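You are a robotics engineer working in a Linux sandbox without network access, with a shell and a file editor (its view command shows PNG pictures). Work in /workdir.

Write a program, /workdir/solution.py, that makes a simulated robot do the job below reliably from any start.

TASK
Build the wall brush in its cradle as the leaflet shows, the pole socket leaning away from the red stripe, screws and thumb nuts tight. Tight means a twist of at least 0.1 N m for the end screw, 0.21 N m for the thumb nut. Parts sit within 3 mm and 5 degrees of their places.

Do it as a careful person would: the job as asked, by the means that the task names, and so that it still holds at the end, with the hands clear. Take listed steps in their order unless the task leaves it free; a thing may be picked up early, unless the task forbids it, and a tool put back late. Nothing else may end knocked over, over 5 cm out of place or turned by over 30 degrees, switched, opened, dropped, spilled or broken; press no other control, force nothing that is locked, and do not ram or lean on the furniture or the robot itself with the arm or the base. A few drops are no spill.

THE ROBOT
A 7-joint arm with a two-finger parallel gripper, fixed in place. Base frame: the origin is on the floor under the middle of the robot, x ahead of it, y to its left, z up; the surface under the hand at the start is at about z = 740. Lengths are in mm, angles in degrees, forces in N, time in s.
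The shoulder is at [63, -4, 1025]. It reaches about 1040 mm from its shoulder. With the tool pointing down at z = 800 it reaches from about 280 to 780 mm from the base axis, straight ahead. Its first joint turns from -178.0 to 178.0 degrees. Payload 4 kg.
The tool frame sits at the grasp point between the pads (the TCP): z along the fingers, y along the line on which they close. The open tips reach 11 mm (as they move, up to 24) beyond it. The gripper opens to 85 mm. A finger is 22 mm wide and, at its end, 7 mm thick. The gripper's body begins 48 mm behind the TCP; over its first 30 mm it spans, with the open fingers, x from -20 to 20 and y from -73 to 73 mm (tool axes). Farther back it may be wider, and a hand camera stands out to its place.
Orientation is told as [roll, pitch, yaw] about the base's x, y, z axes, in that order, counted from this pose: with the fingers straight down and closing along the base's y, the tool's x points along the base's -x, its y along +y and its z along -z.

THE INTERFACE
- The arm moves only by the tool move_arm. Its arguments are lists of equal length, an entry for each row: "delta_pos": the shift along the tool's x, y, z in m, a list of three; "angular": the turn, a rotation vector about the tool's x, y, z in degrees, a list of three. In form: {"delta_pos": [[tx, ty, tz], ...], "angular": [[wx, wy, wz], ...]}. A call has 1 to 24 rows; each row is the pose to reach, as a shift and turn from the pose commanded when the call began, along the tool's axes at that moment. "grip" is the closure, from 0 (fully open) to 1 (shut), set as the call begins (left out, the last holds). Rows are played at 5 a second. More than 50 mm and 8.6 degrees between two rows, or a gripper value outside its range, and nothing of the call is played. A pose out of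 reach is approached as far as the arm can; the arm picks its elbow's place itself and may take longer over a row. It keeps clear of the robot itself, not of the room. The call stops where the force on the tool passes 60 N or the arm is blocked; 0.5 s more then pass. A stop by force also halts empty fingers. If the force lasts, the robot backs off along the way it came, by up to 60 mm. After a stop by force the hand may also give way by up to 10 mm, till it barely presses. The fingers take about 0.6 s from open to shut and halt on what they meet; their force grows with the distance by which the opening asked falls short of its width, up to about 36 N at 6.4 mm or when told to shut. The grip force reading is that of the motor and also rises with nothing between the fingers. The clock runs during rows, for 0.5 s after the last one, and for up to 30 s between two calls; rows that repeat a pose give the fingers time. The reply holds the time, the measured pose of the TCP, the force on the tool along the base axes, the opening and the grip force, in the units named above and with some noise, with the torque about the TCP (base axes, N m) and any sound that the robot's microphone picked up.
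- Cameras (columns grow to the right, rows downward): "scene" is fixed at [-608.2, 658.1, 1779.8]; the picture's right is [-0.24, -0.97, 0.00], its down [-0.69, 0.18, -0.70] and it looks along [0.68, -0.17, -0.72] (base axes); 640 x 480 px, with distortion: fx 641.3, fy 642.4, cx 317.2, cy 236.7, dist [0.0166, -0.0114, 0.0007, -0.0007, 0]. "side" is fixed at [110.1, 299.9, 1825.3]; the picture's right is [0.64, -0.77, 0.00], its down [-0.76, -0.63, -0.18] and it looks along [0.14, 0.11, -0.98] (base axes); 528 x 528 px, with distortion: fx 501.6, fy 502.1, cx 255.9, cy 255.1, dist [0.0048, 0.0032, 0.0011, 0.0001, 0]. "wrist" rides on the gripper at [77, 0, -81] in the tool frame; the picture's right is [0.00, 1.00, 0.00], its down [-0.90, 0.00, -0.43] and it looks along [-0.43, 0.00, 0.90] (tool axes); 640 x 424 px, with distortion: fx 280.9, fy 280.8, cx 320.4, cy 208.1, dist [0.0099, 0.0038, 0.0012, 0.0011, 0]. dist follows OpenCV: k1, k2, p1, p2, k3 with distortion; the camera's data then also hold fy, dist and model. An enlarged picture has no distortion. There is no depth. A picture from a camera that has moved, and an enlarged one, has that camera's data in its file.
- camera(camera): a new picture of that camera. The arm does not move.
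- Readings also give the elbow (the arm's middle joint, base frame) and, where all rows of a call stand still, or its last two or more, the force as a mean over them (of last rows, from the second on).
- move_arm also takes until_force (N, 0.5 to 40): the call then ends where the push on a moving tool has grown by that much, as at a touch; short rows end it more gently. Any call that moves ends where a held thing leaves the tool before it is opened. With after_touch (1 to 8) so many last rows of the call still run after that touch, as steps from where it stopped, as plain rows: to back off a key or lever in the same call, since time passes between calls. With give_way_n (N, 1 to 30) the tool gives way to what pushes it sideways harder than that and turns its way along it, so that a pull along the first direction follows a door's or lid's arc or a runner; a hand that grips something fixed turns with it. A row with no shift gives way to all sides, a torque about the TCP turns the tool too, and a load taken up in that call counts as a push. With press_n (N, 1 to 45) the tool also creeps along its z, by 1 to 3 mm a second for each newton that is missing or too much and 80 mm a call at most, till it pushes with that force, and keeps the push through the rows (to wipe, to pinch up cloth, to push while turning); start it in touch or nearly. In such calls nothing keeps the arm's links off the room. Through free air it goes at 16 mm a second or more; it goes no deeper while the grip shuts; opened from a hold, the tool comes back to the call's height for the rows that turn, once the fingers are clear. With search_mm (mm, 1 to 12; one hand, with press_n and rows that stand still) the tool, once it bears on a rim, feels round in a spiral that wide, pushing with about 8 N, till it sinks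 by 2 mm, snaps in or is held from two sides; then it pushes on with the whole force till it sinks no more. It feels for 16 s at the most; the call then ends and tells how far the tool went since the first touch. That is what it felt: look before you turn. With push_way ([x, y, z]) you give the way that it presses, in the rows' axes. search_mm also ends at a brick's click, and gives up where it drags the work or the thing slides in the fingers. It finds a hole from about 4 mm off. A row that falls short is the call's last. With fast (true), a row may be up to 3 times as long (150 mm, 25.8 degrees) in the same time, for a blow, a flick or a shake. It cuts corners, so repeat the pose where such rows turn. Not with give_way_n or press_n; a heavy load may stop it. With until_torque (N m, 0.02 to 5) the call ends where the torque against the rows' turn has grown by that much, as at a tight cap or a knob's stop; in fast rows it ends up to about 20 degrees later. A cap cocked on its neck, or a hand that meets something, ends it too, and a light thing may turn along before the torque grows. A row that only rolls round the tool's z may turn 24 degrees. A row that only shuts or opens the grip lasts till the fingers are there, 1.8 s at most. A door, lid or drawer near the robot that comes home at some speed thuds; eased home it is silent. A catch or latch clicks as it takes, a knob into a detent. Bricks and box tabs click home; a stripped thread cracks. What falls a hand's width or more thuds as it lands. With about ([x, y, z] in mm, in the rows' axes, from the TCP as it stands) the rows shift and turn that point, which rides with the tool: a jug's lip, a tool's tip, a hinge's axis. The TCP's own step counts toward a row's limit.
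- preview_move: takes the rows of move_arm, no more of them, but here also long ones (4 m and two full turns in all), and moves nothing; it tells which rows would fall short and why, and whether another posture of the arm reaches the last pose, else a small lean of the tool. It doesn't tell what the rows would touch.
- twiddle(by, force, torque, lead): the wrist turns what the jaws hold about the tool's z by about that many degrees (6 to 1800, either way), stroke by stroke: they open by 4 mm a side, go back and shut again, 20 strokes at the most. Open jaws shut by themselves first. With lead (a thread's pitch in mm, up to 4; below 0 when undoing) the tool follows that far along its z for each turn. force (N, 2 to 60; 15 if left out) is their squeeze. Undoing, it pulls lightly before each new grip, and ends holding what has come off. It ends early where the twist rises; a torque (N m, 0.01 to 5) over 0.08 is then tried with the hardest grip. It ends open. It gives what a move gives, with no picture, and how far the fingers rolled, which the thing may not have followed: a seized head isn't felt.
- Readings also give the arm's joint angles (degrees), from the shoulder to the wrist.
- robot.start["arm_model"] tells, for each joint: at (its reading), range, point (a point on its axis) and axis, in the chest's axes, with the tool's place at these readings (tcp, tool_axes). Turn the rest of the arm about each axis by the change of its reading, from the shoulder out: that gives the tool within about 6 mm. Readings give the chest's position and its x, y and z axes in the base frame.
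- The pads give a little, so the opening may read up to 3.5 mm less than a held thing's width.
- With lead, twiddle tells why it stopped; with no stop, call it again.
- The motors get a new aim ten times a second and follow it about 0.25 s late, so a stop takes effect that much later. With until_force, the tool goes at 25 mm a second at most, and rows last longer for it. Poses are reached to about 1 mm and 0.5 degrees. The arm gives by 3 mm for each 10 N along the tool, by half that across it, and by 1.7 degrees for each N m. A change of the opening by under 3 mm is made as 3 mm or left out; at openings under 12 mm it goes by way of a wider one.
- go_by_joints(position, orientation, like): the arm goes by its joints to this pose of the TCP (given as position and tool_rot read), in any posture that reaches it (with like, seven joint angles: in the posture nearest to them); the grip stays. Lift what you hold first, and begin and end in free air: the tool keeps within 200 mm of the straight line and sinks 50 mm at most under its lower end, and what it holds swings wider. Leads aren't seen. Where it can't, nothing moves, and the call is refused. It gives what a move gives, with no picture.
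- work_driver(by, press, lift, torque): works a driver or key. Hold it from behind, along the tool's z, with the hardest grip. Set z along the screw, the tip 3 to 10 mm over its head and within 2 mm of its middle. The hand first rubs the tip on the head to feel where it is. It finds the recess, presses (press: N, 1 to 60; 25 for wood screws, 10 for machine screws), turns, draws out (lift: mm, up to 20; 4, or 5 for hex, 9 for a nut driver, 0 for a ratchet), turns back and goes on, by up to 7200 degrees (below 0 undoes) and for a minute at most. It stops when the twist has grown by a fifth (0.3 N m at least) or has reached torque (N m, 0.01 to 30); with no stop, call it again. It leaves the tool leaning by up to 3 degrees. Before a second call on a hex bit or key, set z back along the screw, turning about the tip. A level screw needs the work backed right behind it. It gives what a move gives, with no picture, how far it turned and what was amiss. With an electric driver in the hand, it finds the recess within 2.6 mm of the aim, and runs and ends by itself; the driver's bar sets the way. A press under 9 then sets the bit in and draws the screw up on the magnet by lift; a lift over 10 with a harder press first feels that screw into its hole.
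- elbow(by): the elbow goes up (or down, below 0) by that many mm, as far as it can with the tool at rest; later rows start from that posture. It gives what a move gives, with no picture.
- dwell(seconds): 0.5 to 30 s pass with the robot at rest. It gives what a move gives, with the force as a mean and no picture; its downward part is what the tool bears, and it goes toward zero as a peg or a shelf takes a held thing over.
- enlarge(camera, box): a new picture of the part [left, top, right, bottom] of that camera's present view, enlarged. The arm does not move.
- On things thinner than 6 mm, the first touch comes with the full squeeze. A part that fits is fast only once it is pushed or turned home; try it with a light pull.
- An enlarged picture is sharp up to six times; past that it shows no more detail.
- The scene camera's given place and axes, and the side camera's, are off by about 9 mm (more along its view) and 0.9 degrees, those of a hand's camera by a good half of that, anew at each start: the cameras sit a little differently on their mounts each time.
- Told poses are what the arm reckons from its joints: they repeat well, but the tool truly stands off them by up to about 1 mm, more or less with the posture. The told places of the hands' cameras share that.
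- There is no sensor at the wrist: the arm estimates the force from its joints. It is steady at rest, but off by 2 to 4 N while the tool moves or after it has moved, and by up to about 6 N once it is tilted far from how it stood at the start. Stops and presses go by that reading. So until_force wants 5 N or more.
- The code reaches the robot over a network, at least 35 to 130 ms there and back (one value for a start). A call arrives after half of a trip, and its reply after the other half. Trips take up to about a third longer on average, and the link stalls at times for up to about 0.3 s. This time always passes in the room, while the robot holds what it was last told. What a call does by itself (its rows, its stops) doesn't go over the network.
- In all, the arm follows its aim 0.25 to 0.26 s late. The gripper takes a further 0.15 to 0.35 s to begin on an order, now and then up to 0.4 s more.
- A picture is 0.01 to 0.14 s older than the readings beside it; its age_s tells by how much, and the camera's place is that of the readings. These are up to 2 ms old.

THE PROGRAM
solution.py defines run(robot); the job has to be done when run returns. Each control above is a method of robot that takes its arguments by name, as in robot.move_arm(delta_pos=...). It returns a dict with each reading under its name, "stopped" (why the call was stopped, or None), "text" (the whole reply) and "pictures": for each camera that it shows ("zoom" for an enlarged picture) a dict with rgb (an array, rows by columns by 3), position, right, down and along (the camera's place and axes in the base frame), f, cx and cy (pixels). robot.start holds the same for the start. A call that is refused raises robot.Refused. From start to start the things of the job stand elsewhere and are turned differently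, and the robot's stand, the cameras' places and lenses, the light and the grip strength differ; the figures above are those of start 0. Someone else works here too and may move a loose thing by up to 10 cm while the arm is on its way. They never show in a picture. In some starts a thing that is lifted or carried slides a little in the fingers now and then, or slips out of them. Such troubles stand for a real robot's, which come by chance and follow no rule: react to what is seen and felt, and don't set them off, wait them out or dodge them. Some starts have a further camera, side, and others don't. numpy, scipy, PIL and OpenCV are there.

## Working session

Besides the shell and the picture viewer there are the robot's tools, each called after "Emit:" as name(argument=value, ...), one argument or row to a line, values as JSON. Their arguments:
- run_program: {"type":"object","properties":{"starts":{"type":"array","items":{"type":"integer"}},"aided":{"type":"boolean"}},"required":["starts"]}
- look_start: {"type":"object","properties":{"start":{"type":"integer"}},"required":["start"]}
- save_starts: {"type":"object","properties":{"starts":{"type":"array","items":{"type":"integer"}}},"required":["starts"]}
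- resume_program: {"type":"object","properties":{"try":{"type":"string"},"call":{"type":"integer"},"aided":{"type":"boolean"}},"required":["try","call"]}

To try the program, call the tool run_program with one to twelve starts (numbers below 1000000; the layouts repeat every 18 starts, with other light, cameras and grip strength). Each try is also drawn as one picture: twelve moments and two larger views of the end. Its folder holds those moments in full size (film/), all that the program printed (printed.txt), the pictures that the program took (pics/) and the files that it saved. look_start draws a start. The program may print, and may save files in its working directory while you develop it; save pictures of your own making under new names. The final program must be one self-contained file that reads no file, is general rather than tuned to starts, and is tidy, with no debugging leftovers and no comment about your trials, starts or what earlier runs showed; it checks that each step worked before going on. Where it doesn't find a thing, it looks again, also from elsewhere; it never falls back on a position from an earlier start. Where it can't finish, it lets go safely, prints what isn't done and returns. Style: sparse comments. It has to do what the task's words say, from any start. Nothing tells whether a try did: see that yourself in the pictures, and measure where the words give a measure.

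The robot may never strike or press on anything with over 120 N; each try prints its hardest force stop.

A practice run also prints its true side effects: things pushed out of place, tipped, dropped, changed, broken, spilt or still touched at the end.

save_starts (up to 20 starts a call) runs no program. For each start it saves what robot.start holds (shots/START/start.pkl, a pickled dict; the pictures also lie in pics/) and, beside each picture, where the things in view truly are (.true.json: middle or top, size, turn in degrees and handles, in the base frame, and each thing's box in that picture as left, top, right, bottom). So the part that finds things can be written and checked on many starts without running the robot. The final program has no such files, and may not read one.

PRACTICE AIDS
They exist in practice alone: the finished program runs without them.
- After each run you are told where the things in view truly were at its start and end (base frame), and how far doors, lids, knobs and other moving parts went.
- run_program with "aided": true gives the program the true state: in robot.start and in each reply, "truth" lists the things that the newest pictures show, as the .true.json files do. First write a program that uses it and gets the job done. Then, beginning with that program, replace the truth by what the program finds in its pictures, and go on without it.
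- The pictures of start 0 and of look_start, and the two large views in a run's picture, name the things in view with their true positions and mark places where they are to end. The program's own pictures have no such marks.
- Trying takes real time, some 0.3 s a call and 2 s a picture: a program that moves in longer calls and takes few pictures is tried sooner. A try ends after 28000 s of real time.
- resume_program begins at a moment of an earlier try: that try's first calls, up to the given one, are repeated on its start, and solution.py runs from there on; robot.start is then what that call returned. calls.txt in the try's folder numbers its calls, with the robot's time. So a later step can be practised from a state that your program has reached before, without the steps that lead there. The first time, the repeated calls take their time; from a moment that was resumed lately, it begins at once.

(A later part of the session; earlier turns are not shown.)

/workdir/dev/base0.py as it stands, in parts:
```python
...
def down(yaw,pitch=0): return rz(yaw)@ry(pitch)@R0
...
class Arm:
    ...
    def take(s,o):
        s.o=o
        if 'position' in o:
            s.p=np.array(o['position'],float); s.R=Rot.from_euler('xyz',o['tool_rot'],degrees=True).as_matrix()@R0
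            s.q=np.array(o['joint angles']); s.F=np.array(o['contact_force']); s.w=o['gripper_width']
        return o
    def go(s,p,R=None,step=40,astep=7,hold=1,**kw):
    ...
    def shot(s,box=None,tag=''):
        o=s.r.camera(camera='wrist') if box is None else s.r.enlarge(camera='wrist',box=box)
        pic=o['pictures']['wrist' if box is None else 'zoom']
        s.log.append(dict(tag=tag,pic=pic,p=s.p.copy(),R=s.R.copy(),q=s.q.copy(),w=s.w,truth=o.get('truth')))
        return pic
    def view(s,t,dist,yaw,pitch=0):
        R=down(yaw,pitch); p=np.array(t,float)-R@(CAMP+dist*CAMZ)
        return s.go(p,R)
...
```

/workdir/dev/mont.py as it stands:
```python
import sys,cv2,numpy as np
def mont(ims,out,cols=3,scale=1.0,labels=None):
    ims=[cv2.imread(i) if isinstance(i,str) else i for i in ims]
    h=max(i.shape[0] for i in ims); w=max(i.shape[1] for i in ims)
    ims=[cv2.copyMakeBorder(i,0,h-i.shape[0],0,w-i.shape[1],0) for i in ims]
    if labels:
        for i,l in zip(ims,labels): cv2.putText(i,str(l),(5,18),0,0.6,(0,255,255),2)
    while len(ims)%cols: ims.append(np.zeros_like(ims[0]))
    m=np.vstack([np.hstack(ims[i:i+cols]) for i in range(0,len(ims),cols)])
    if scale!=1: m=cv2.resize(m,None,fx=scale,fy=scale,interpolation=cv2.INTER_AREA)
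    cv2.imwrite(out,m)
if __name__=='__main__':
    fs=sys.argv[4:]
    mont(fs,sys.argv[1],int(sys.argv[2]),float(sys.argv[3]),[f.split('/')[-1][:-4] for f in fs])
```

View /workdir/pics/a.png

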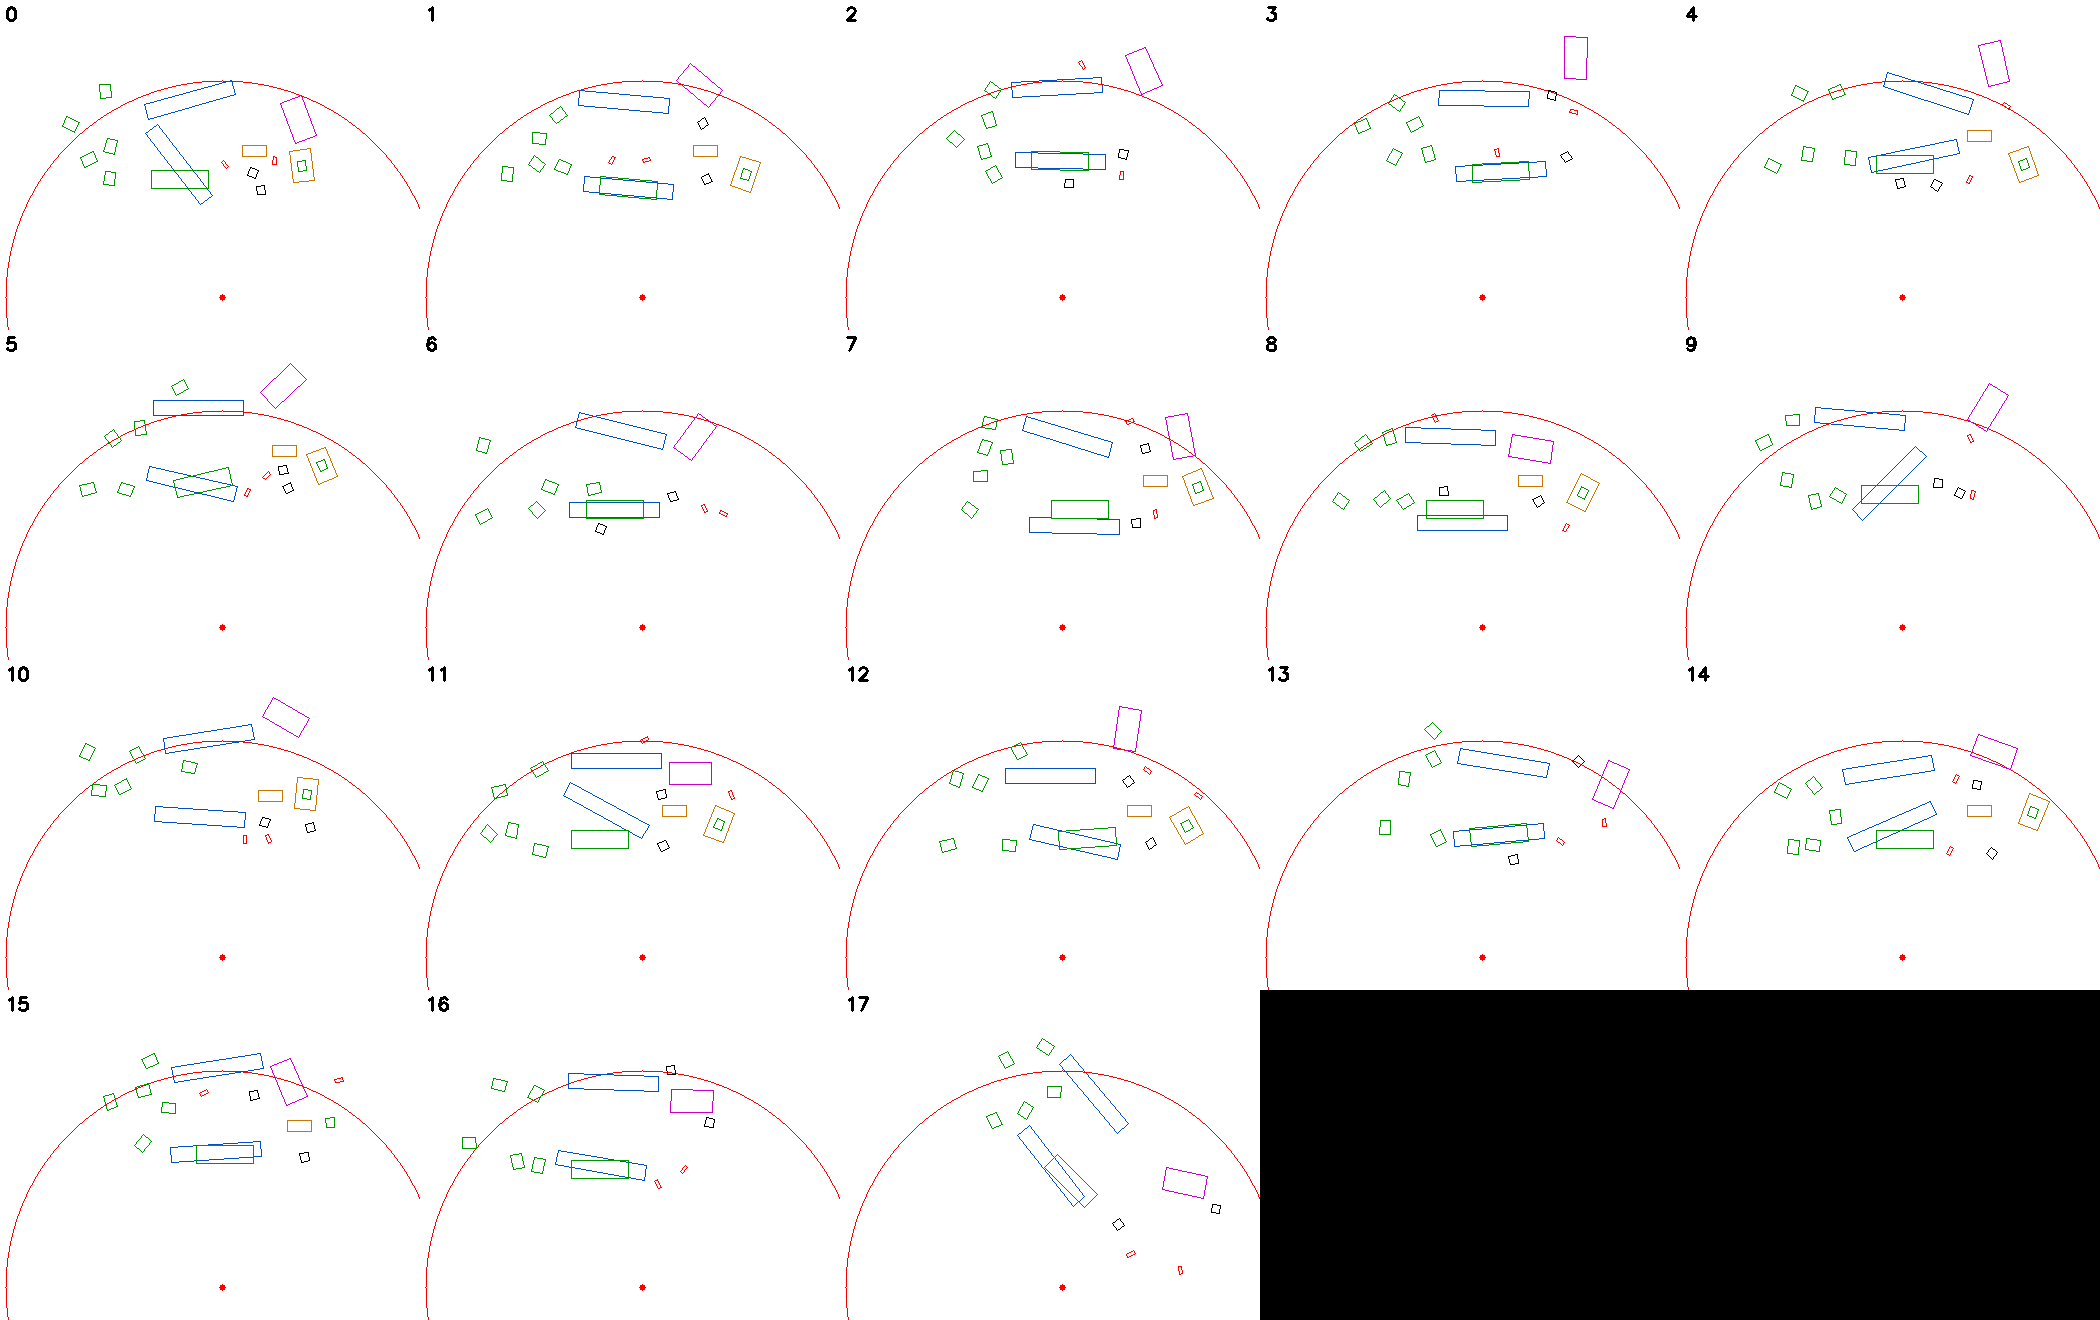

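```bash
cd /workdir; cat > dev/ex2.py <<'E'
def box(z,c=(320,208)):
    w,h=640/z/2,424/z/2
    return [c[0]-w,c[1]-h,c[0]+w,c[1]+h]
def zoom_at(robot,cam,P,z):
    p=robot.start['pictures'][cam]; d=np.array(P)-p['position']
    u=p['cx']+p['f']*(d@p['right'])/(d@p['along']); v=p['cy']+p['f']*(d@p['down'])/(d@p['along'])
    H,W=p['rgb'].shape[:2]; w,h=W/z/2,H/z/2
    u=np.clip(u,w,W-w); v=np.clip(v,h,H-h)
    return robot.enlarge(camera=cam,box=[int(u-w),int(v-h),int(u+w),int(v+h)])['pictures']['zoom']
def run(robot):
    a=Arm(robot)
    C=np.array([392,392,750.])
    def v(t,d,yaw,pitch,zs,tag):
        a.view(t,d,yaw,pitch); print(tag,yaw,pitch,a.p,a.q)
        for z in zs: a.shot([int(x) for x in box(z)],tag=tag)
    a.go(a.p+[0,0,-60])
    for yaw,pitch in [(-45,25),(-45,-15),(-135,25),(-135,45),(-225,25),(-225,-15)]:
        v(C,330,yaw,pitch,[1.5],'cr')
    ex=np.array([1,-1,0])/2**.5
    v(C+130*ex+[0,0,40],200,-225,25,[2.5],'post')
    v(C+130*ex+[0,0,40],200,-135,25,[2.5],'post')
    v(C+130*ex+[0,0,40],220,-45,-15,[2.5],'post')
    v(C-130*ex+[0,0,40],200,-45,25,[2.5],'post')
    v(C-130*ex+[0,0,40],220,-135,0,[2.5],'post')
    a.go(a.p+[0,0,80])
    # low views from the robot's side
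    a.go([300,300,1050],down(0,0))
    o=robot.go_by_joints(position=[300,300,1050],orientation=[0,0,45],like=[50,10,0,90,0,80,170]); a.take(o); print(o['text'])
    for t,z,tag in [(C+130*ex+[0,0,30],3,'post'),([190,618,764],4,'block'),([476+80,505-96,750],4,'back'),([476,505,760],3,'back'),([693,365,785],2.5,'socket'),([612,267,749],6,'nut'),([591,46,840],1.3,'driver')]:
        az=np.degrees(np.arctan2(t[1],t[0]-60))
        a.go([a.p[0],a.p[1],1000])
        v(t,330,az-25,-30,[z],tag)
    a.go([a.p[0],a.p[1],1020])
    for yaw in [0,-45,-90]:
        a.go([400,300,950],down(yaw),grip=0 if yaw!=-45 else 0.65,hold=5)
        for cam in ['scene','side']:
            pic=zoom_at(robot,cam,a.p+[0,0,90],2.5); a.log.append(dict(tag='grip',pic=pic,p=a.p.copy(),R=a.R.copy(),q=a.q.copy(),w=a.w))
    for g in [0,.2,.4,.6,.8,.9,1]:
        a.go(a.p,grip=g,hold=6); print(g,a.w,a.o['gripper_force']); a.shot(tag='open')
    a.go([400,200,800],down(-45)); 
    o=a.go([400,200,750],step=5,until_force=6); print(o['text'])
    a.go([400,200,900])
    pickle.dump(a.log,open('log.pkl','wb'))
E
cat dev/base0.py dev/ex2.py > solution.py
```

```text
(no output)
```

Emit:
run_program(
  starts=[1],
  aided=true,
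)

```text
start 1: the program ran to its end; ended at 109 s after 74 calls; force stops 0; side effects: none; picture: runs/004_start1/film.png
truly, at the start (base frame, mm): brush frame middle [284.0, 291.0, 758.0], turned -50.0 degrees; vinyl bristle block middle [32.0, 610.0, 764.0], turned 39.0 degrees; concrete bristle block middle [124.0, 563.0, 764.0], turned 98.0 degrees; grout bristle block middle [190.0, 618.0, 764.0], turned -47.0 degrees; concrete bristle block middle [291.0, 627.0, 764.0], turned -8.0 degrees; vinyl bristle block middle [180.0, 494.0, 764.0], turned 112.0 degrees; brush back middle [476.0, 505.0, 758.0], turned -50.0 degrees; pole socket middle [693.0, 365.0, 788.0], turned -84.0 degrees; end screw middle [310.0, 396.0, 744.0], turned 17.0 degrees; thumb nut middle [489.0, 127.0, 749.0], turned 70.0 degrees; end screw middle [393.0, 315.0, 744.0], turned -27.0 degrees; thumb nut middle [612.0, 267.0, 749.0], turned -104.0 degrees; cross screwdriver middle [591.0, 46.0, 841.0], turned 26.0 degrees; tool block middle [592.0, 47.0, 775.0], turned 26.0 degrees; screw block middle [552.0, 198.0, 749.0], turned -45.0 degrees; frame rest middle [284.0, 291.0, 746.0], turned -50.0 degrees
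truly, at the end (base frame, mm): brush frame middle [286.0, 292.0, 758.0], turned -52.0 degrees; vinyl bristle block middle [32.0, 610.0, 764.0], turned 39.0 degrees; concrete bristle block middle [124.0, 563.0, 764.0], turned 98.0 degrees; grout bristle block middle [190.0, 618.0, 764.0], turned -47.0 degrees; concrete bristle block middle [291.0, 627.0, 764.0], turned -8.0 degrees; vinyl bristle block middle [180.0, 494.0, 764.0], turned 112.0 degrees; brush back middle [476.0, 505.0, 758.0], turned -50.0 degrees; pole socket middle [693.0, 365.0, 788.0], turned -84.0 degrees; end screw middle [310.0, 396.0, 744.0], turned 17.0 degrees; thumb nut middle [489.0, 127.0, 749.0], turned 70.0 degrees; end screw middle [393.0, 314.0, 744.0], turned -87.0 degrees; thumb nut middle [612.0, 267.0, 749.0], turned -104.0 degrees; frame rest middle [284.0, 291.0, 746.0], turned -50.0 degrees; screw block middle [552.0, 198.0, 749.0], turned -45.0 degrees; cross screwdriver middle [591.0, 46.0, 841.0], turned 26.0 degrees; tool block middle [592.0, 47.0, 775.0], turned 26.0 degrees
-16.3 111.5  13.6  31.1 -17.9]
cr -135 45 [315.6 317.4 949.8] [  -2.6   46.4  -98.7  144.1  104.2   70.3 -112.6]
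cr -225 25 [369.8 414.2 973.2] [  38.9   51.6  -63.    70.9   60.4  102.2 -141.4]
cr -225 -15 [476.9 307.8 942.8] [  -5.2   61.4  -82.9   75.7   46.8   84.6 -113.1]
post -225 25 [459.9 324.  883.4] [  22.3   54.8  -60.7   85.8   66.5   87.7 -139.4]
post -135 25 [460.4 276.1 884.5] [-17.6  57.5 -85.4 117.3  84.4  57.  -58.7]
post -45 -15 [450.1 334.6 897.9] [ 14.   63.  -81.   84.6  71.9  96.1  39.9]
post -45 25 [323.4 459.4 884.2] [ 10.2  77.1 -95.8  87.2  62.5  76.4  37.2]
post -135 0 [312.9 497.1 907.5] [ 33.3  58.6 -70.4  72.7  53.8  83.  -53.1]
clock: 48.5
position: [299.8, 300.0, 1050.2]
tool_rot: [-0.1, 0.1, 44.8]
contact_force: [-0.3, -0.3, -2.6]
moment: [0.19, -0.2, -0.12]
gripper_width: 85.1
gripper_force: 0.0
joint angles: [46.7, 11.2, -5.6, 93.2, 1.2, 75.7, 172.4]
elbow: [119.9, 54.9, 1438.0]
chest position: [0.2, -0.2, 1024.7]
chest axes: [[1.0, 0.0, 0.0], [0.0, 1.0, 0.0], [0.0, 0.0, 1.0]]
post 10.292912569983464 -30 [321.7 271.2 934.6] [ 81.7   8.2  18.3 131.6  46.4  29.7  87.9]
block 53.120687218732 -30 [ 92.  487.2 918.2] [ 90.8  22.3 -11.4 114.9  53.   33.6  89.4]
back 14.508881796794121 -30 [395.5 368.  903.3] [ 63.   24.    3.6 114.8  46.4  27.   95.2]
back 25.51958737503807 -30 [327.2 433.9 913.4] [ 69.4  24.1  -1.6 112.2  46.8  30.   96.4]
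socket 4.968577822658538 -30 [528.7 349.2 940.4] [ 47.   29.2   0.4  96.7  34.4  35.9 113.1]
nut 0.8128522129834792 -30 [446.6 264.8 904.1] [ 56.4  21.2  10.3 120.3  47.1  24.3  92.4]
driver -20.04888447383847 -30 [435.3 102.4 995.5] [ 41.6   2.8   8.  122.4  36.3  42.3 101.7]
0 84.8 0.2
0.2 68.0 0.1
0.4 50.8 0.1
0.6 34.0 0.0
0.8 16.8 0.0
0.9 7.9 0.1
1 0.0 35.3
STOP stopped in row 8: the force on the tool changed by as much as was asked; the commanded pose now lies on the row's line, as far along as the tool got [401.2 199.8 772.9]
clock: 107.1
position: [401.2, 199.8, 772.9]
tool_rot: [0.2, 0.1, -45.1]
contact_force: [-0.8, -1.5, 1.2]
moment: [0.41, -0.34, 0.09]
gripper_width: 0.0
gripper_force: 34.8
joint angles: [34.2, 36.6, 5.8, 116.4, -7.8, 27.2, 112.3]
elbow: [271.0, 136.8, 1362.1]
joints allow a turn about the tool's z of: [350.0, -130.0]
chest position: [0.2, -0.2, 1024.7]
chest axes: [[1.0, 0.0, 0.0], [0.0, 1.0, 0.0], [0.0, 0.0, 1.0]]
stopped in row 8: the force on the tool changed by as much as was asked; the commanded pose now lies on the row's line, as far along as the tool got
```

```bash
cd /workdir; head -8 runs/004_start1/printed.txt; fs=($(ls runs/004_start1/pics/*.png | grep -v /000_)); echo ${#fs[@]}; python3 dev/mont.py pics/a.png 3 1 ${fs[@]:6:12};  python3 dev/mont.py pics/b.png 3 1 ${fs[@]:18:6}
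```

```text
cr -45 25 [414.3 369.9 973.9] [  5.3  43.4 -51.   77.3   7.9  71.1  85.6]
cr -45 -15 [307.1 476.2 942.9] [ 54.8  43.7 -31.2  68.8  33.3  83.1  47.7]
cr -135 25 [369.9 369.1 973.9] [ 38.   13.9 -16.3 111.5  13.6  31.1 -17.9]
cr -135 45 [315.6 317.4 949.8] [  -2.6   46.4  -98.7  144.1  104.2   70.3 -112.6]
cr -225 25 [369.8 414.2 973.2] [  38.9   51.6  -63.    70.9   60.4  102.2 -141.4]
cr -225 -15 [476.9 307.8 942.8] [  -5.2   61.4  -82.9   75.7   46.8   84.6 -113.1]
post -225 25 [459.9 324.  883.4] [  22.3   54.8  -60.7   85.8   66.5   87.7 -139.4]
post -135 25 [460.4 276.1 884.5] [-17.6  57.5 -85.4 117.3  84.4  57.  -58.7]
31
```

View /workdir/pics/a.png

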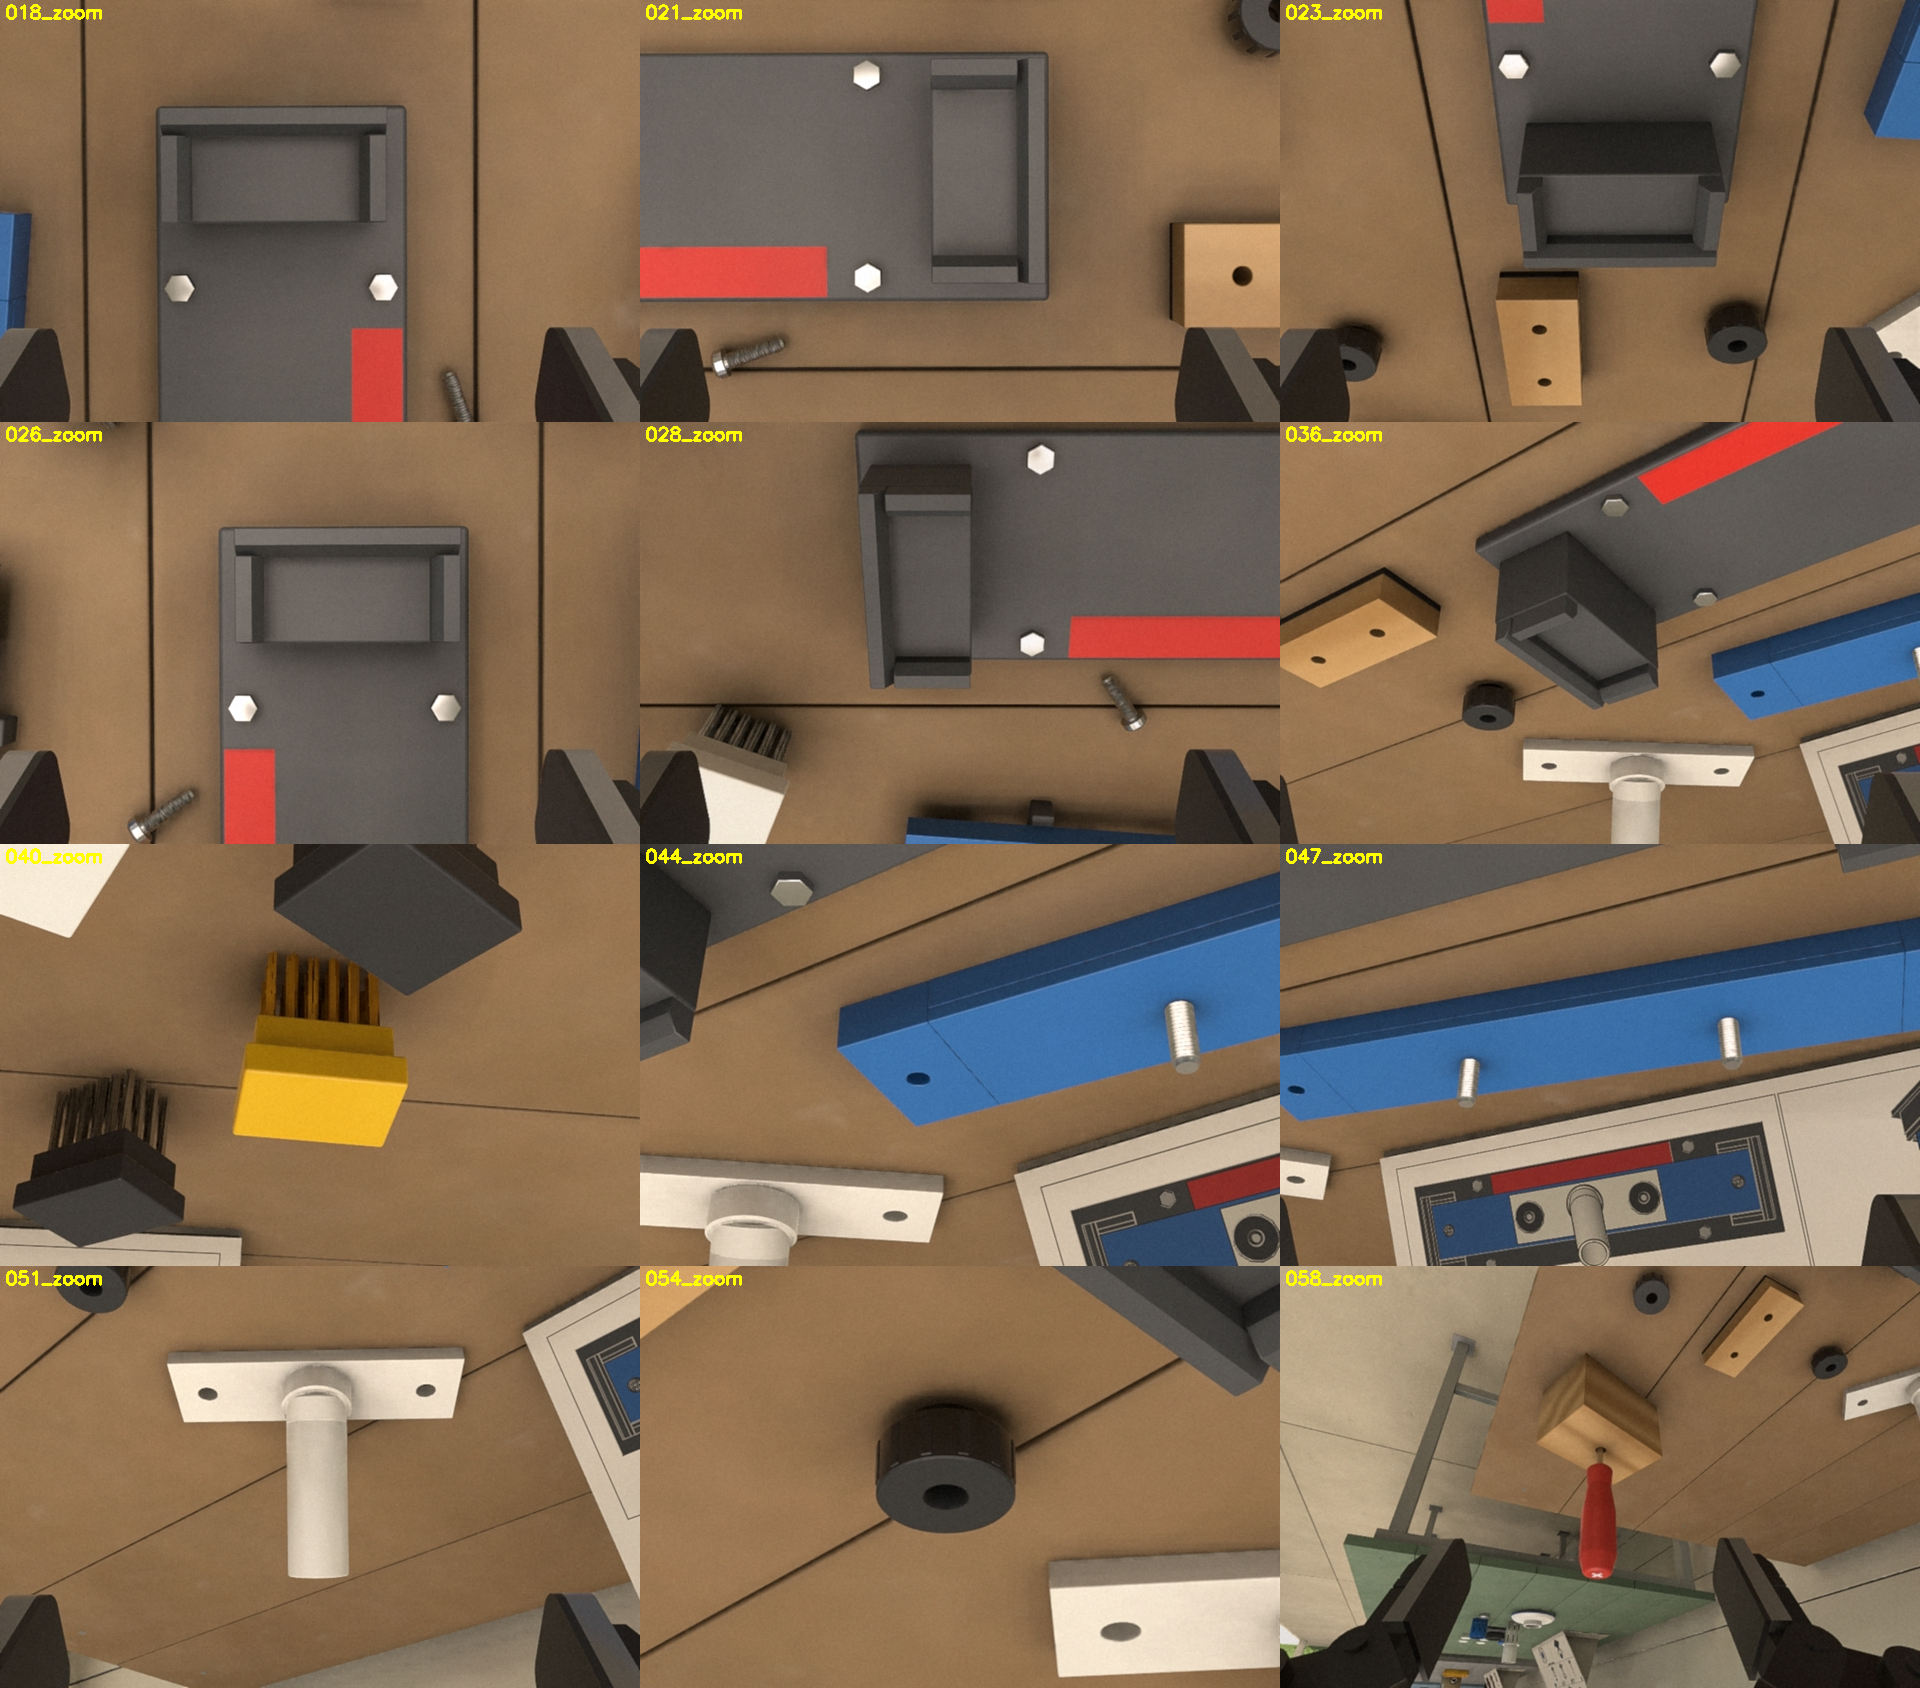

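View /workdir/pics/b.png

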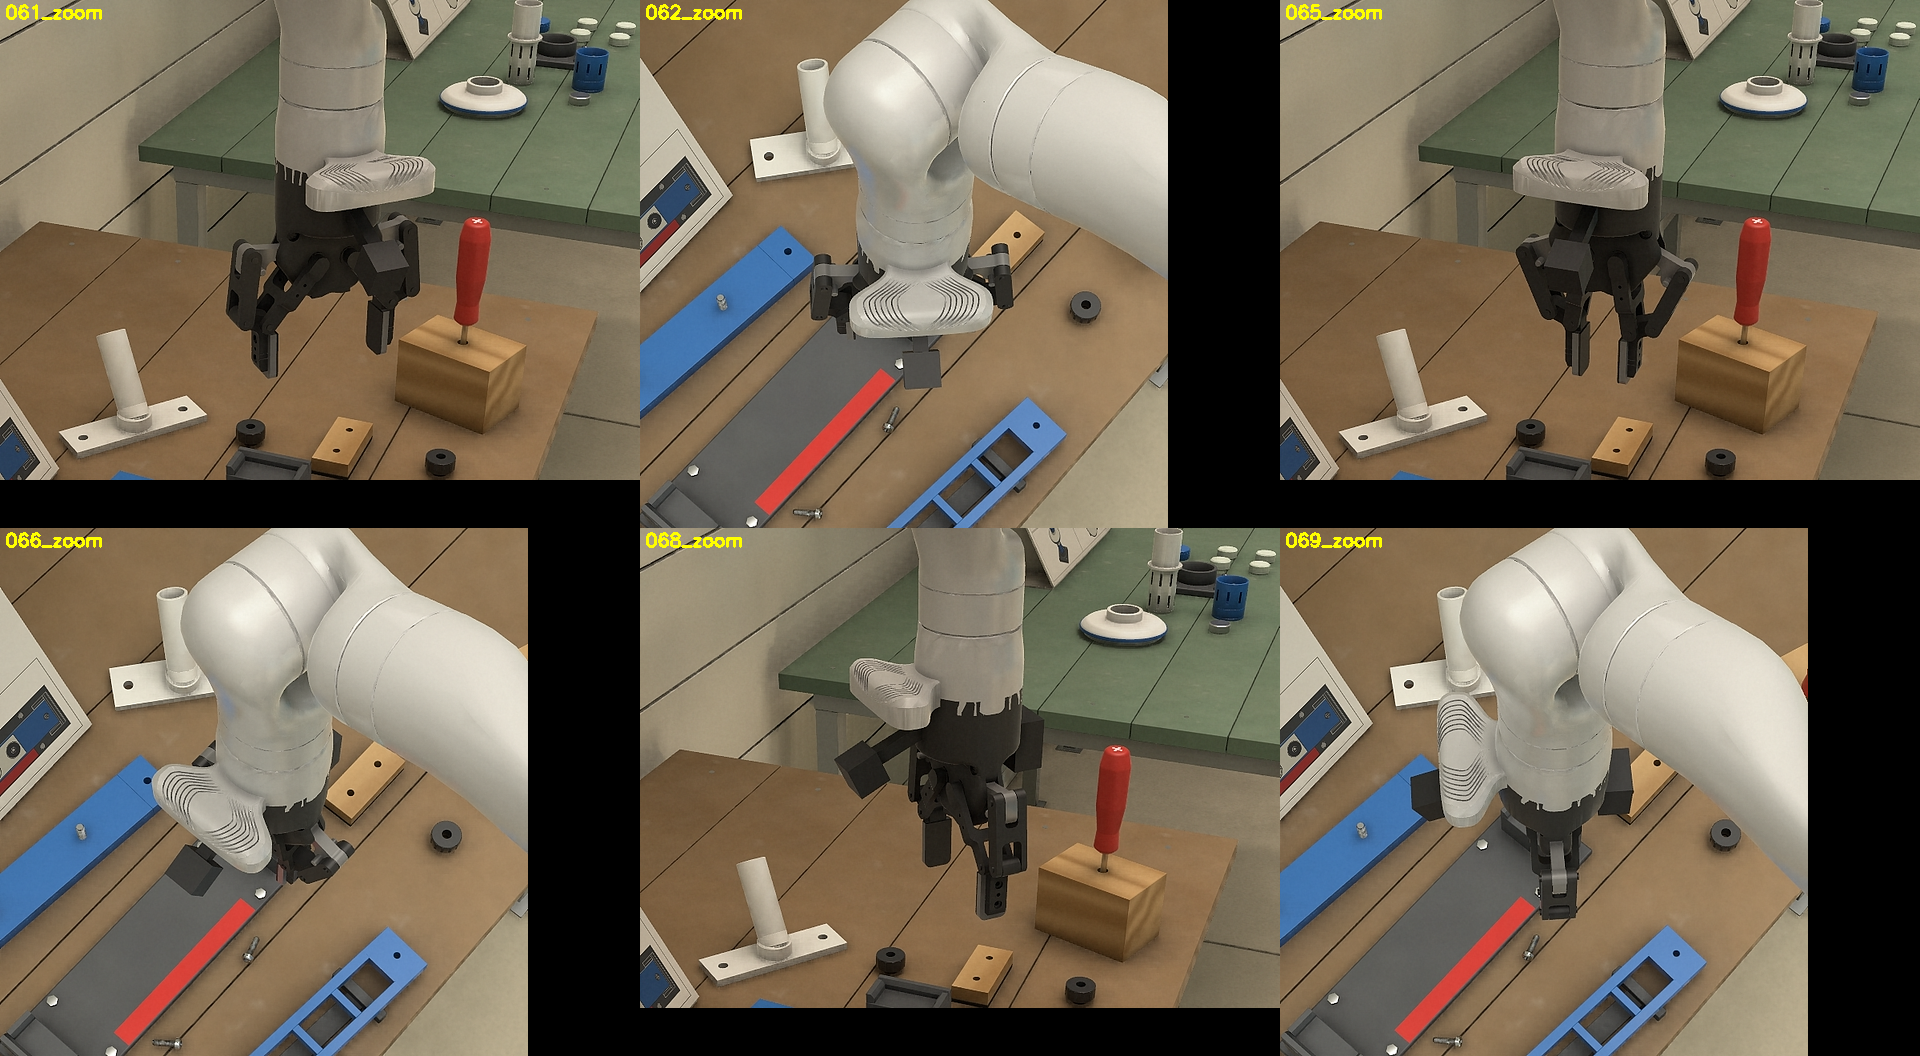

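```bash
cd /workdir; cat > dev/cal0.py <<'E'
import pickle,numpy as np,cv2
from scipy.spatial.transform import Rotation as Rot
from scipy.optimize import least_squares
from scipy import ndimage as ndi
L=pickle.load(open('/workdir/runs/004_start1/log.pkl','rb'))
L3=pickle.load(open('/workdir/runs/003_start1/log.pkl','rb'))
def cam(pic,d):
    R=np.array([pic['right'],pic['down'],pic['along']]).T
    U,_,V=np.linalg.svd(R); R=U@V
    return R@Rot.from_rotvec(np.radians(d[3:6])).as_matrix(), pic['position']+R@d[:3]
def proj(pic,d,P):
    R,p=cam(pic,d); q=(np.atleast_2d(P)-p)@R
    return np.c_[pic['cx']+pic['f']*q[:,0]/q[:,2],pic['cy']+pic['f']*q[:,1]/q[:,2]]
def back(pic,d,uv,z):
    R,p=cam(pic,d); uv=np.atleast_2d(uv)
    r=np.c_[(uv[:,0]-pic['cx'])/pic['f'],(uv[:,1]-pic['cy'])/pic['f'],np.ones(len(uv))]@R.T
    return p+r*((z-p[2])/r[:,2])[:,None]
def stripe_pts(pic):
    im=pic['rgb'].astype(float); red=im[...,0]-(im[...,1]+im[...,2])/2
    m=(im[...,0]>2*im[...,1])&(red>80)
    lab,n=ndi.label(m); out=[]
    for i in range(1,n+1):
        ys,xs=np.nonzero(lab==i)
        if len(xs)<300: continue
        P=back(pic,np.zeros(6),np.c_[xs,ys],746)
        if np.linalg.norm(P.mean(0)[:2]-[365,365])<90: 
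            mm=lab==i; th=np.median(red[mm])/2+3
            cs,_=cv2.findContours(((red>th)&ndi.binary_dilation(mm,iterations=2)).astype(np.uint8),cv2.RETR_EXTERNAL,cv2.CHAIN_APPROX_NONE)
            c=max(cs,key=len)[:,0].astype(float)
            g=np.stack([ndi.map_coordinates(ndi.gaussian_filter(red,1,order=o),c[:,::-1].T,order=1) for o in [(0,1),(1,0)]],1)
            n_=g/np.linalg.norm(g,axis=1)[:,None]
            ts=np.arange(-3,3.01,.25)
            pr=np.stack([ndi.map_coordinates(red,(c+t*n_)[:,::-1].T,order=1) for t in ts],1)
            lo,hi=pr[:,:2].mean(1),pr[:,-2:].mean(1)
            fr=((pr-lo[:,None])/(hi-lo)[:,None]); t=3.125-fr.sum(1)*.25
            ok=(c[:,0]>4)&(c[:,1]>4)&(c[:,0]<im.shape[1]-5)&(c[:,1]<im.shape[0]-5)&(hi-lo>60)
            return (c+t[:,None]*n_)[ok]
def toC(P,x):
    return (P-[x[6],x[7],0])@Rot.from_euler('z',x[8],degrees=True).as_matrix()
if __name__=='__main__':
    V=[(l['pic'],stripe_pts(l['pic'])) for l in L if l['tag'] in('cr','post')]
    V=[v for v in V if v[1] is not None]; print(len(V))
    def res(x,per=False):
        out=[]
        for pic,uv in V:
            q=toC(back(pic,x[:6],uv,x[9]),x); dx=np.abs(q[:,0])-x[10]/2; dy=np.abs(q[:,1])-x[11]/2
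            r=np.maximum(dx,dy); w=np.where(dx>dy,3,1)
            out.append(r*w if not per else (r[dx>dy].std().round(2),np.abs(r[dx>dy]).mean().round(2),np.abs(r[dx<dy]).mean().round(2)))
        return out if per else np.concatenate(out)
    x=np.array([0,0,0,0,0,0,365,365,-45,746,150,16.])
    for f in [10,2,.5]:
        x=least_squares(res,x,loss='soft_l1',f_scale=f).x; print(x.round(2))
    print(res(x,True)); np.save('/workdir/dev/cal1.npy',x)
E
python3 dev/cal0.py | sed 's/np.float64//g'
```

```text
12
[ 2.8300e+00 -9.7700e+00  1.2400e+00 -2.4800e+00 -4.0000e-02 -4.1000e-01
  7.9140e+01  7.6860e+01 -4.4770e+01  7.5084e+02  1.6890e+02  8.4190e+02]
[ 2.8300e+00 -9.7700e+00  1.2300e+00 -2.4800e+00 -5.0000e-02 -4.1000e-01
  7.9140e+01  7.6870e+01 -4.4780e+01  7.5085e+02  1.6889e+02  8.4191e+02]
[ 2.8100e+00 -9.7700e+00  1.1900e+00 -2.4100e+00 -1.8000e-01 -4.9000e-01
  7.9280e+01  7.6990e+01 -4.4810e+01  7.5089e+02  1.6883e+02  8.4200e+02]
[((3.31), (4.7), (8.23)), ((3.62), (2.92), (8.23)), ((3.3), (4.55), (8.26)), ((3.44), (4.79), (8.19)), ((2.57), (3.87), (8.36)), ((2.81), (2.23), (8.36)), ((4.75), (4.5), (8.22)), ((3.36), (2.76), (8.43)), ((1.69), (1.04), (4.08)), ((4.8), (4.38), (7.98)), ((3.69), (3.49), (8.69)), ((5.33), (4.66), (6.32))]
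```

```bash
cd /workdir; python3 - <<'E'
import re
s=open('dev/cal0.py').read()
s=s.replace("    for f in [10,2,.5]:\n        x=least_squares(res,x,loss='soft_l1',f_scale=f).x; print(x.round(2))",
"""    np.set_printoptions(suppress=True)
    for pic,uv in V[:6]: print(np.round(np.r_[cv2.minAreaRect(back(pic,x[:6],uv,746)[:,:2].astype(np.float32))],1))
    def r0(x):
        return np.concatenate([np.array(cv2.minAreaRect(back(pic,x[:6],uv,746)[:,:2].astype(np.float32))[0])-x[6:8] for pic,uv in V[:6]]+[x[:3]*.1])
    x[:8]=least_squares(r0,x[:8]+.1,diff_step=None,jac=lambda x:np.array([(r0(x+.1*e)-r0(x-.1*e))/.2 for e in np.eye(8)]).T).x; print(x.round(2))
    x[10]=160; x[11]=18
    for f in [2,.5,.3]:
        x=least_squares(res,x,loss='soft_l1',f_scale=f).x; print(x.round(2))""")
open('dev/cal0.py','w').write(s)
E
python3 dev/cal0.py | sed 's/np.float64//g'
```

```text
12
[369.6 374.5  17.9 166.8  45.3]
[370.8 373.8  17.8 164.4  45.3]
[374.4 379.   17.8 166.8  45.3]
[375.1 379.6  18.  167.5  45.2]
[379.3 374.3  18.  166.8  45.2]
[378.4 375.4  17.8 164.8  45.2]
[  0.18   7.26  -1.21   0.77   0.54  -0.89 374.93 374.22 -45.   746.
 150.    16.  ]
[  3.66   0.74  -9.14  -0.44  -0.05   0.24 374.1  374.11 -44.99 748.56
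 169.83  18.01]
[  3.7    0.71  -9.11  -0.44  -0.06   0.24 374.11 374.09 -44.99 748.5
 169.84  18.02]
[  3.71   0.7   -9.07  -0.44  -0.06   0.23 374.12 374.09 -44.98 748.46
 169.84  18.02]
[((0.2), (0.16), (0.09)), ((0.1), (0.17), (0.16)), ((0.13), (0.1), (0.06)), ((0.16), (0.15), (0.09)), ((0.16), (0.14), (0.06)), ((0.35), (0.34), (0.05)), ((0.06), (0.15), (0.04)), ((0.06), (0.04), (0.06)), ((0.06), (0.18), (0.23)), ((0.07), (0.06), (0.08)), ((0.05), (0.16), (0.04)), ((0.04), (0.25), (0.12))]
```

```bash
cd /workdir; cat > dev/tri.py <<'E'
from cal0 import *
np.set_printoptions(suppress=True,precision=1)
X=np.load('/workdir/dev/cal1.npy'); D=X[:6]
def tri(obs,frame=None):
    f=lambda P:np.concatenate([proj(p,D,P)[0]-uv for p,uv in obs])
    r=least_squares(f,back(obs[0][0],D,obs[0][1],760)[0]); return r.x,np.abs(r.fun).max()
def C(P): return toC(np.atleast_2d(P),X)
def pic(i): return L[i]['pic']
def und(l):
    p=dict(l['pic'])
    if 'dist' in p:
        K=np.array([[p['f'],0,p['cx']],[0,p['fy'],p['cy']],[0,0,1]]); K2=K.copy(); K2[1,1]=p['f']
        p['rgb']=cv2.undistort(p['rgb'],K,np.array(p['dist']),None,K2)
    return p
E
cat > /tmp/t.py <<'E'
import sys; sys.path.insert(0,'/workdir/dev')
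from tri import *
def t(name,*o):
    P,e=tri([(pic(i),np.array(uv,float)) for i,uv in o]); print(name,C(P)[0],round(e,1))
t('bolt+y',(6,(180,288)),(7,(227,75)),(8,(445,64)))
t('bolt-y',(6,(383,287)),(7,(228,278)),(8,(234,66)))
t('plate corner +y',(6,(157,107)),(7,(408,53)))
t('plate corner -y',(6,(406,107)),(7,(408,299)))
t('ledge in +y',(6,(192,221)),(7,(292,89)),(8,(421,175)))
t('wall top outer +y',(6,(161,221)),(7,(292,60)),(8,(446,193)))
t('wall top chamfer +y',(6,(177,221)),(7,(292,75)),(8,(428,193)))
t('end wall top outer +y',(6,(161,108)),(7,(406,60)),(8,(437,267)))
print('post base',C(back(pic(8),D,[[245,122],[431,122]],748)))
print('ledge z',[(z,C(back(pic(8),D,[[237,175],[439,175]],z))) for z in (778,782,786)])
print('plate',C(back(pic(6),D,[[157,107],[406,107],[159,400],[407,400]],748)))
# frame from run 3
for k,uv in [(12+4,[[305,15],[360,15]])]: pass
print([(i,l['tag']) for i,l in enumerate(L3)])
print([(i,l['tag']) for i,l in enumerate(L)])
def rect(p,c,yaw,z,w,h,s):
    u,v=np.meshgrid(np.arange(-w/2,w/2,1/s),np.arange(h/2,-h/2,-1/s))
    R=Rot.from_euler('z',yaw,degrees=True).as_matrix()
    P=np.c_[u.ravel(),v.ravel(),0*u.ravel()]@R.T+[c[0],c[1],z]
    q=proj(p,D,P).astype(np.float32)
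    im=cv2.remap(p['rgb'][...,::-1].copy(),q[:,0].reshape(u.shape),q[:,1].reshape(u.shape),cv2.INTER_CUBIC)
    for x in np.arange(-w//20*10,w/2,10):
        cv2.line(im,(int((x+w/2)*s),0),(int((x+w/2)*s),12 if x%50 else 30),(0,255,0),1)
    for y in np.arange(-h//20*10,h/2,10):
        cv2.line(im,(0,int((h/2-y)*s)),(12 if y%50 else 30,int((h/2-y)*s)),(0,255,0),1)
    return im
ims=[rect(und(L3[17]),(284,291),-50,764,320,70,5),rect(und(L3[18]),(284,291),-50,764,320,70,5),rect(und(L3[15]),(476,505),-50,758,320,70,5),rect(und(L3[20]),(693,365-0),-84,746,320,100,5)]
cv2.imwrite('/workdir/pics/a.png',np.vstack(ims))
E
python3 /tmp/t.py
```

```text
bolt+y [100.1  70.1 749.9] 0.9
bolt-y [100.1  -1.9 750.6] 1.2
plate corner +y [165.1  78.9 742.9] 0.3
plate corner -y [168.9 -15.5 710.4] 0.1
ledge in +y [124.6  60.4 779.8] 2.2
wall top outer +y [125.   67.7 788.8] 1.6
wall top chamfer +y [125.   62.7 788.9] 0.9
end wall top outer +y [158.9  67.7 788.7] 3.3
post base [[124.5   0.2 748. ]
 [125.   68.3 748. ]]
ledge z [(778, array([[125.7,  -0.2, 778. ],
       [126.1,  67.5, 778. ]])), (782, array([[122.6,   0.4, 782. ],
       [123. ,  66.7, 782. ]])), (786, array([[119.5,   1. , 786. ],
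       [119.9,  65.8, 786. ]]))]
plate [[164.3  77.8 748. ]
 [163.9 -10.7 748. ]
 [ 59.6  78.1 748. ]
 [ 59.  -10.8 748. ]]
[(0, 'ov'), (1, 'ov'), (2, 'ov'), (3, 'ov'), (4, 'ov'), (5, 'cr'), (6, ''), (7, 'end screw'), (8, ''), (9, 'thumb nut'), (10, ''), (11, 'screw block'), (12, ''), (13, 'grout bristle block'), (14, ''), (15, 'brush back'), (16, ''), (17, 'brush frame'), (18, ''), (19, 'pole socket'), (20, '')]
[(0, 'cr'), (1, 'cr'), (2, 'cr'), (3, 'cr'), (4, 'cr'), (5, 'cr'), (6, 'post'), (7, 'post'), (8, 'post'), (9, 'post'), (10, 'post'), (11, 'post'), (12, 'block'), (13, 'back'), (14, 'back'), (15, 'socket'), (16, 'nut'), (17, 'driver'), (18, 'grip'), (19, 'grip'), (20, 'grip'), (21, 'grip'), (22, 'grip'), (23, 'grip'), (24, 'open'), (25, 'open'), (26, 'open'), (27, 'open'), (28, 'open'), (29, 'open'), (30, 'open')]
```

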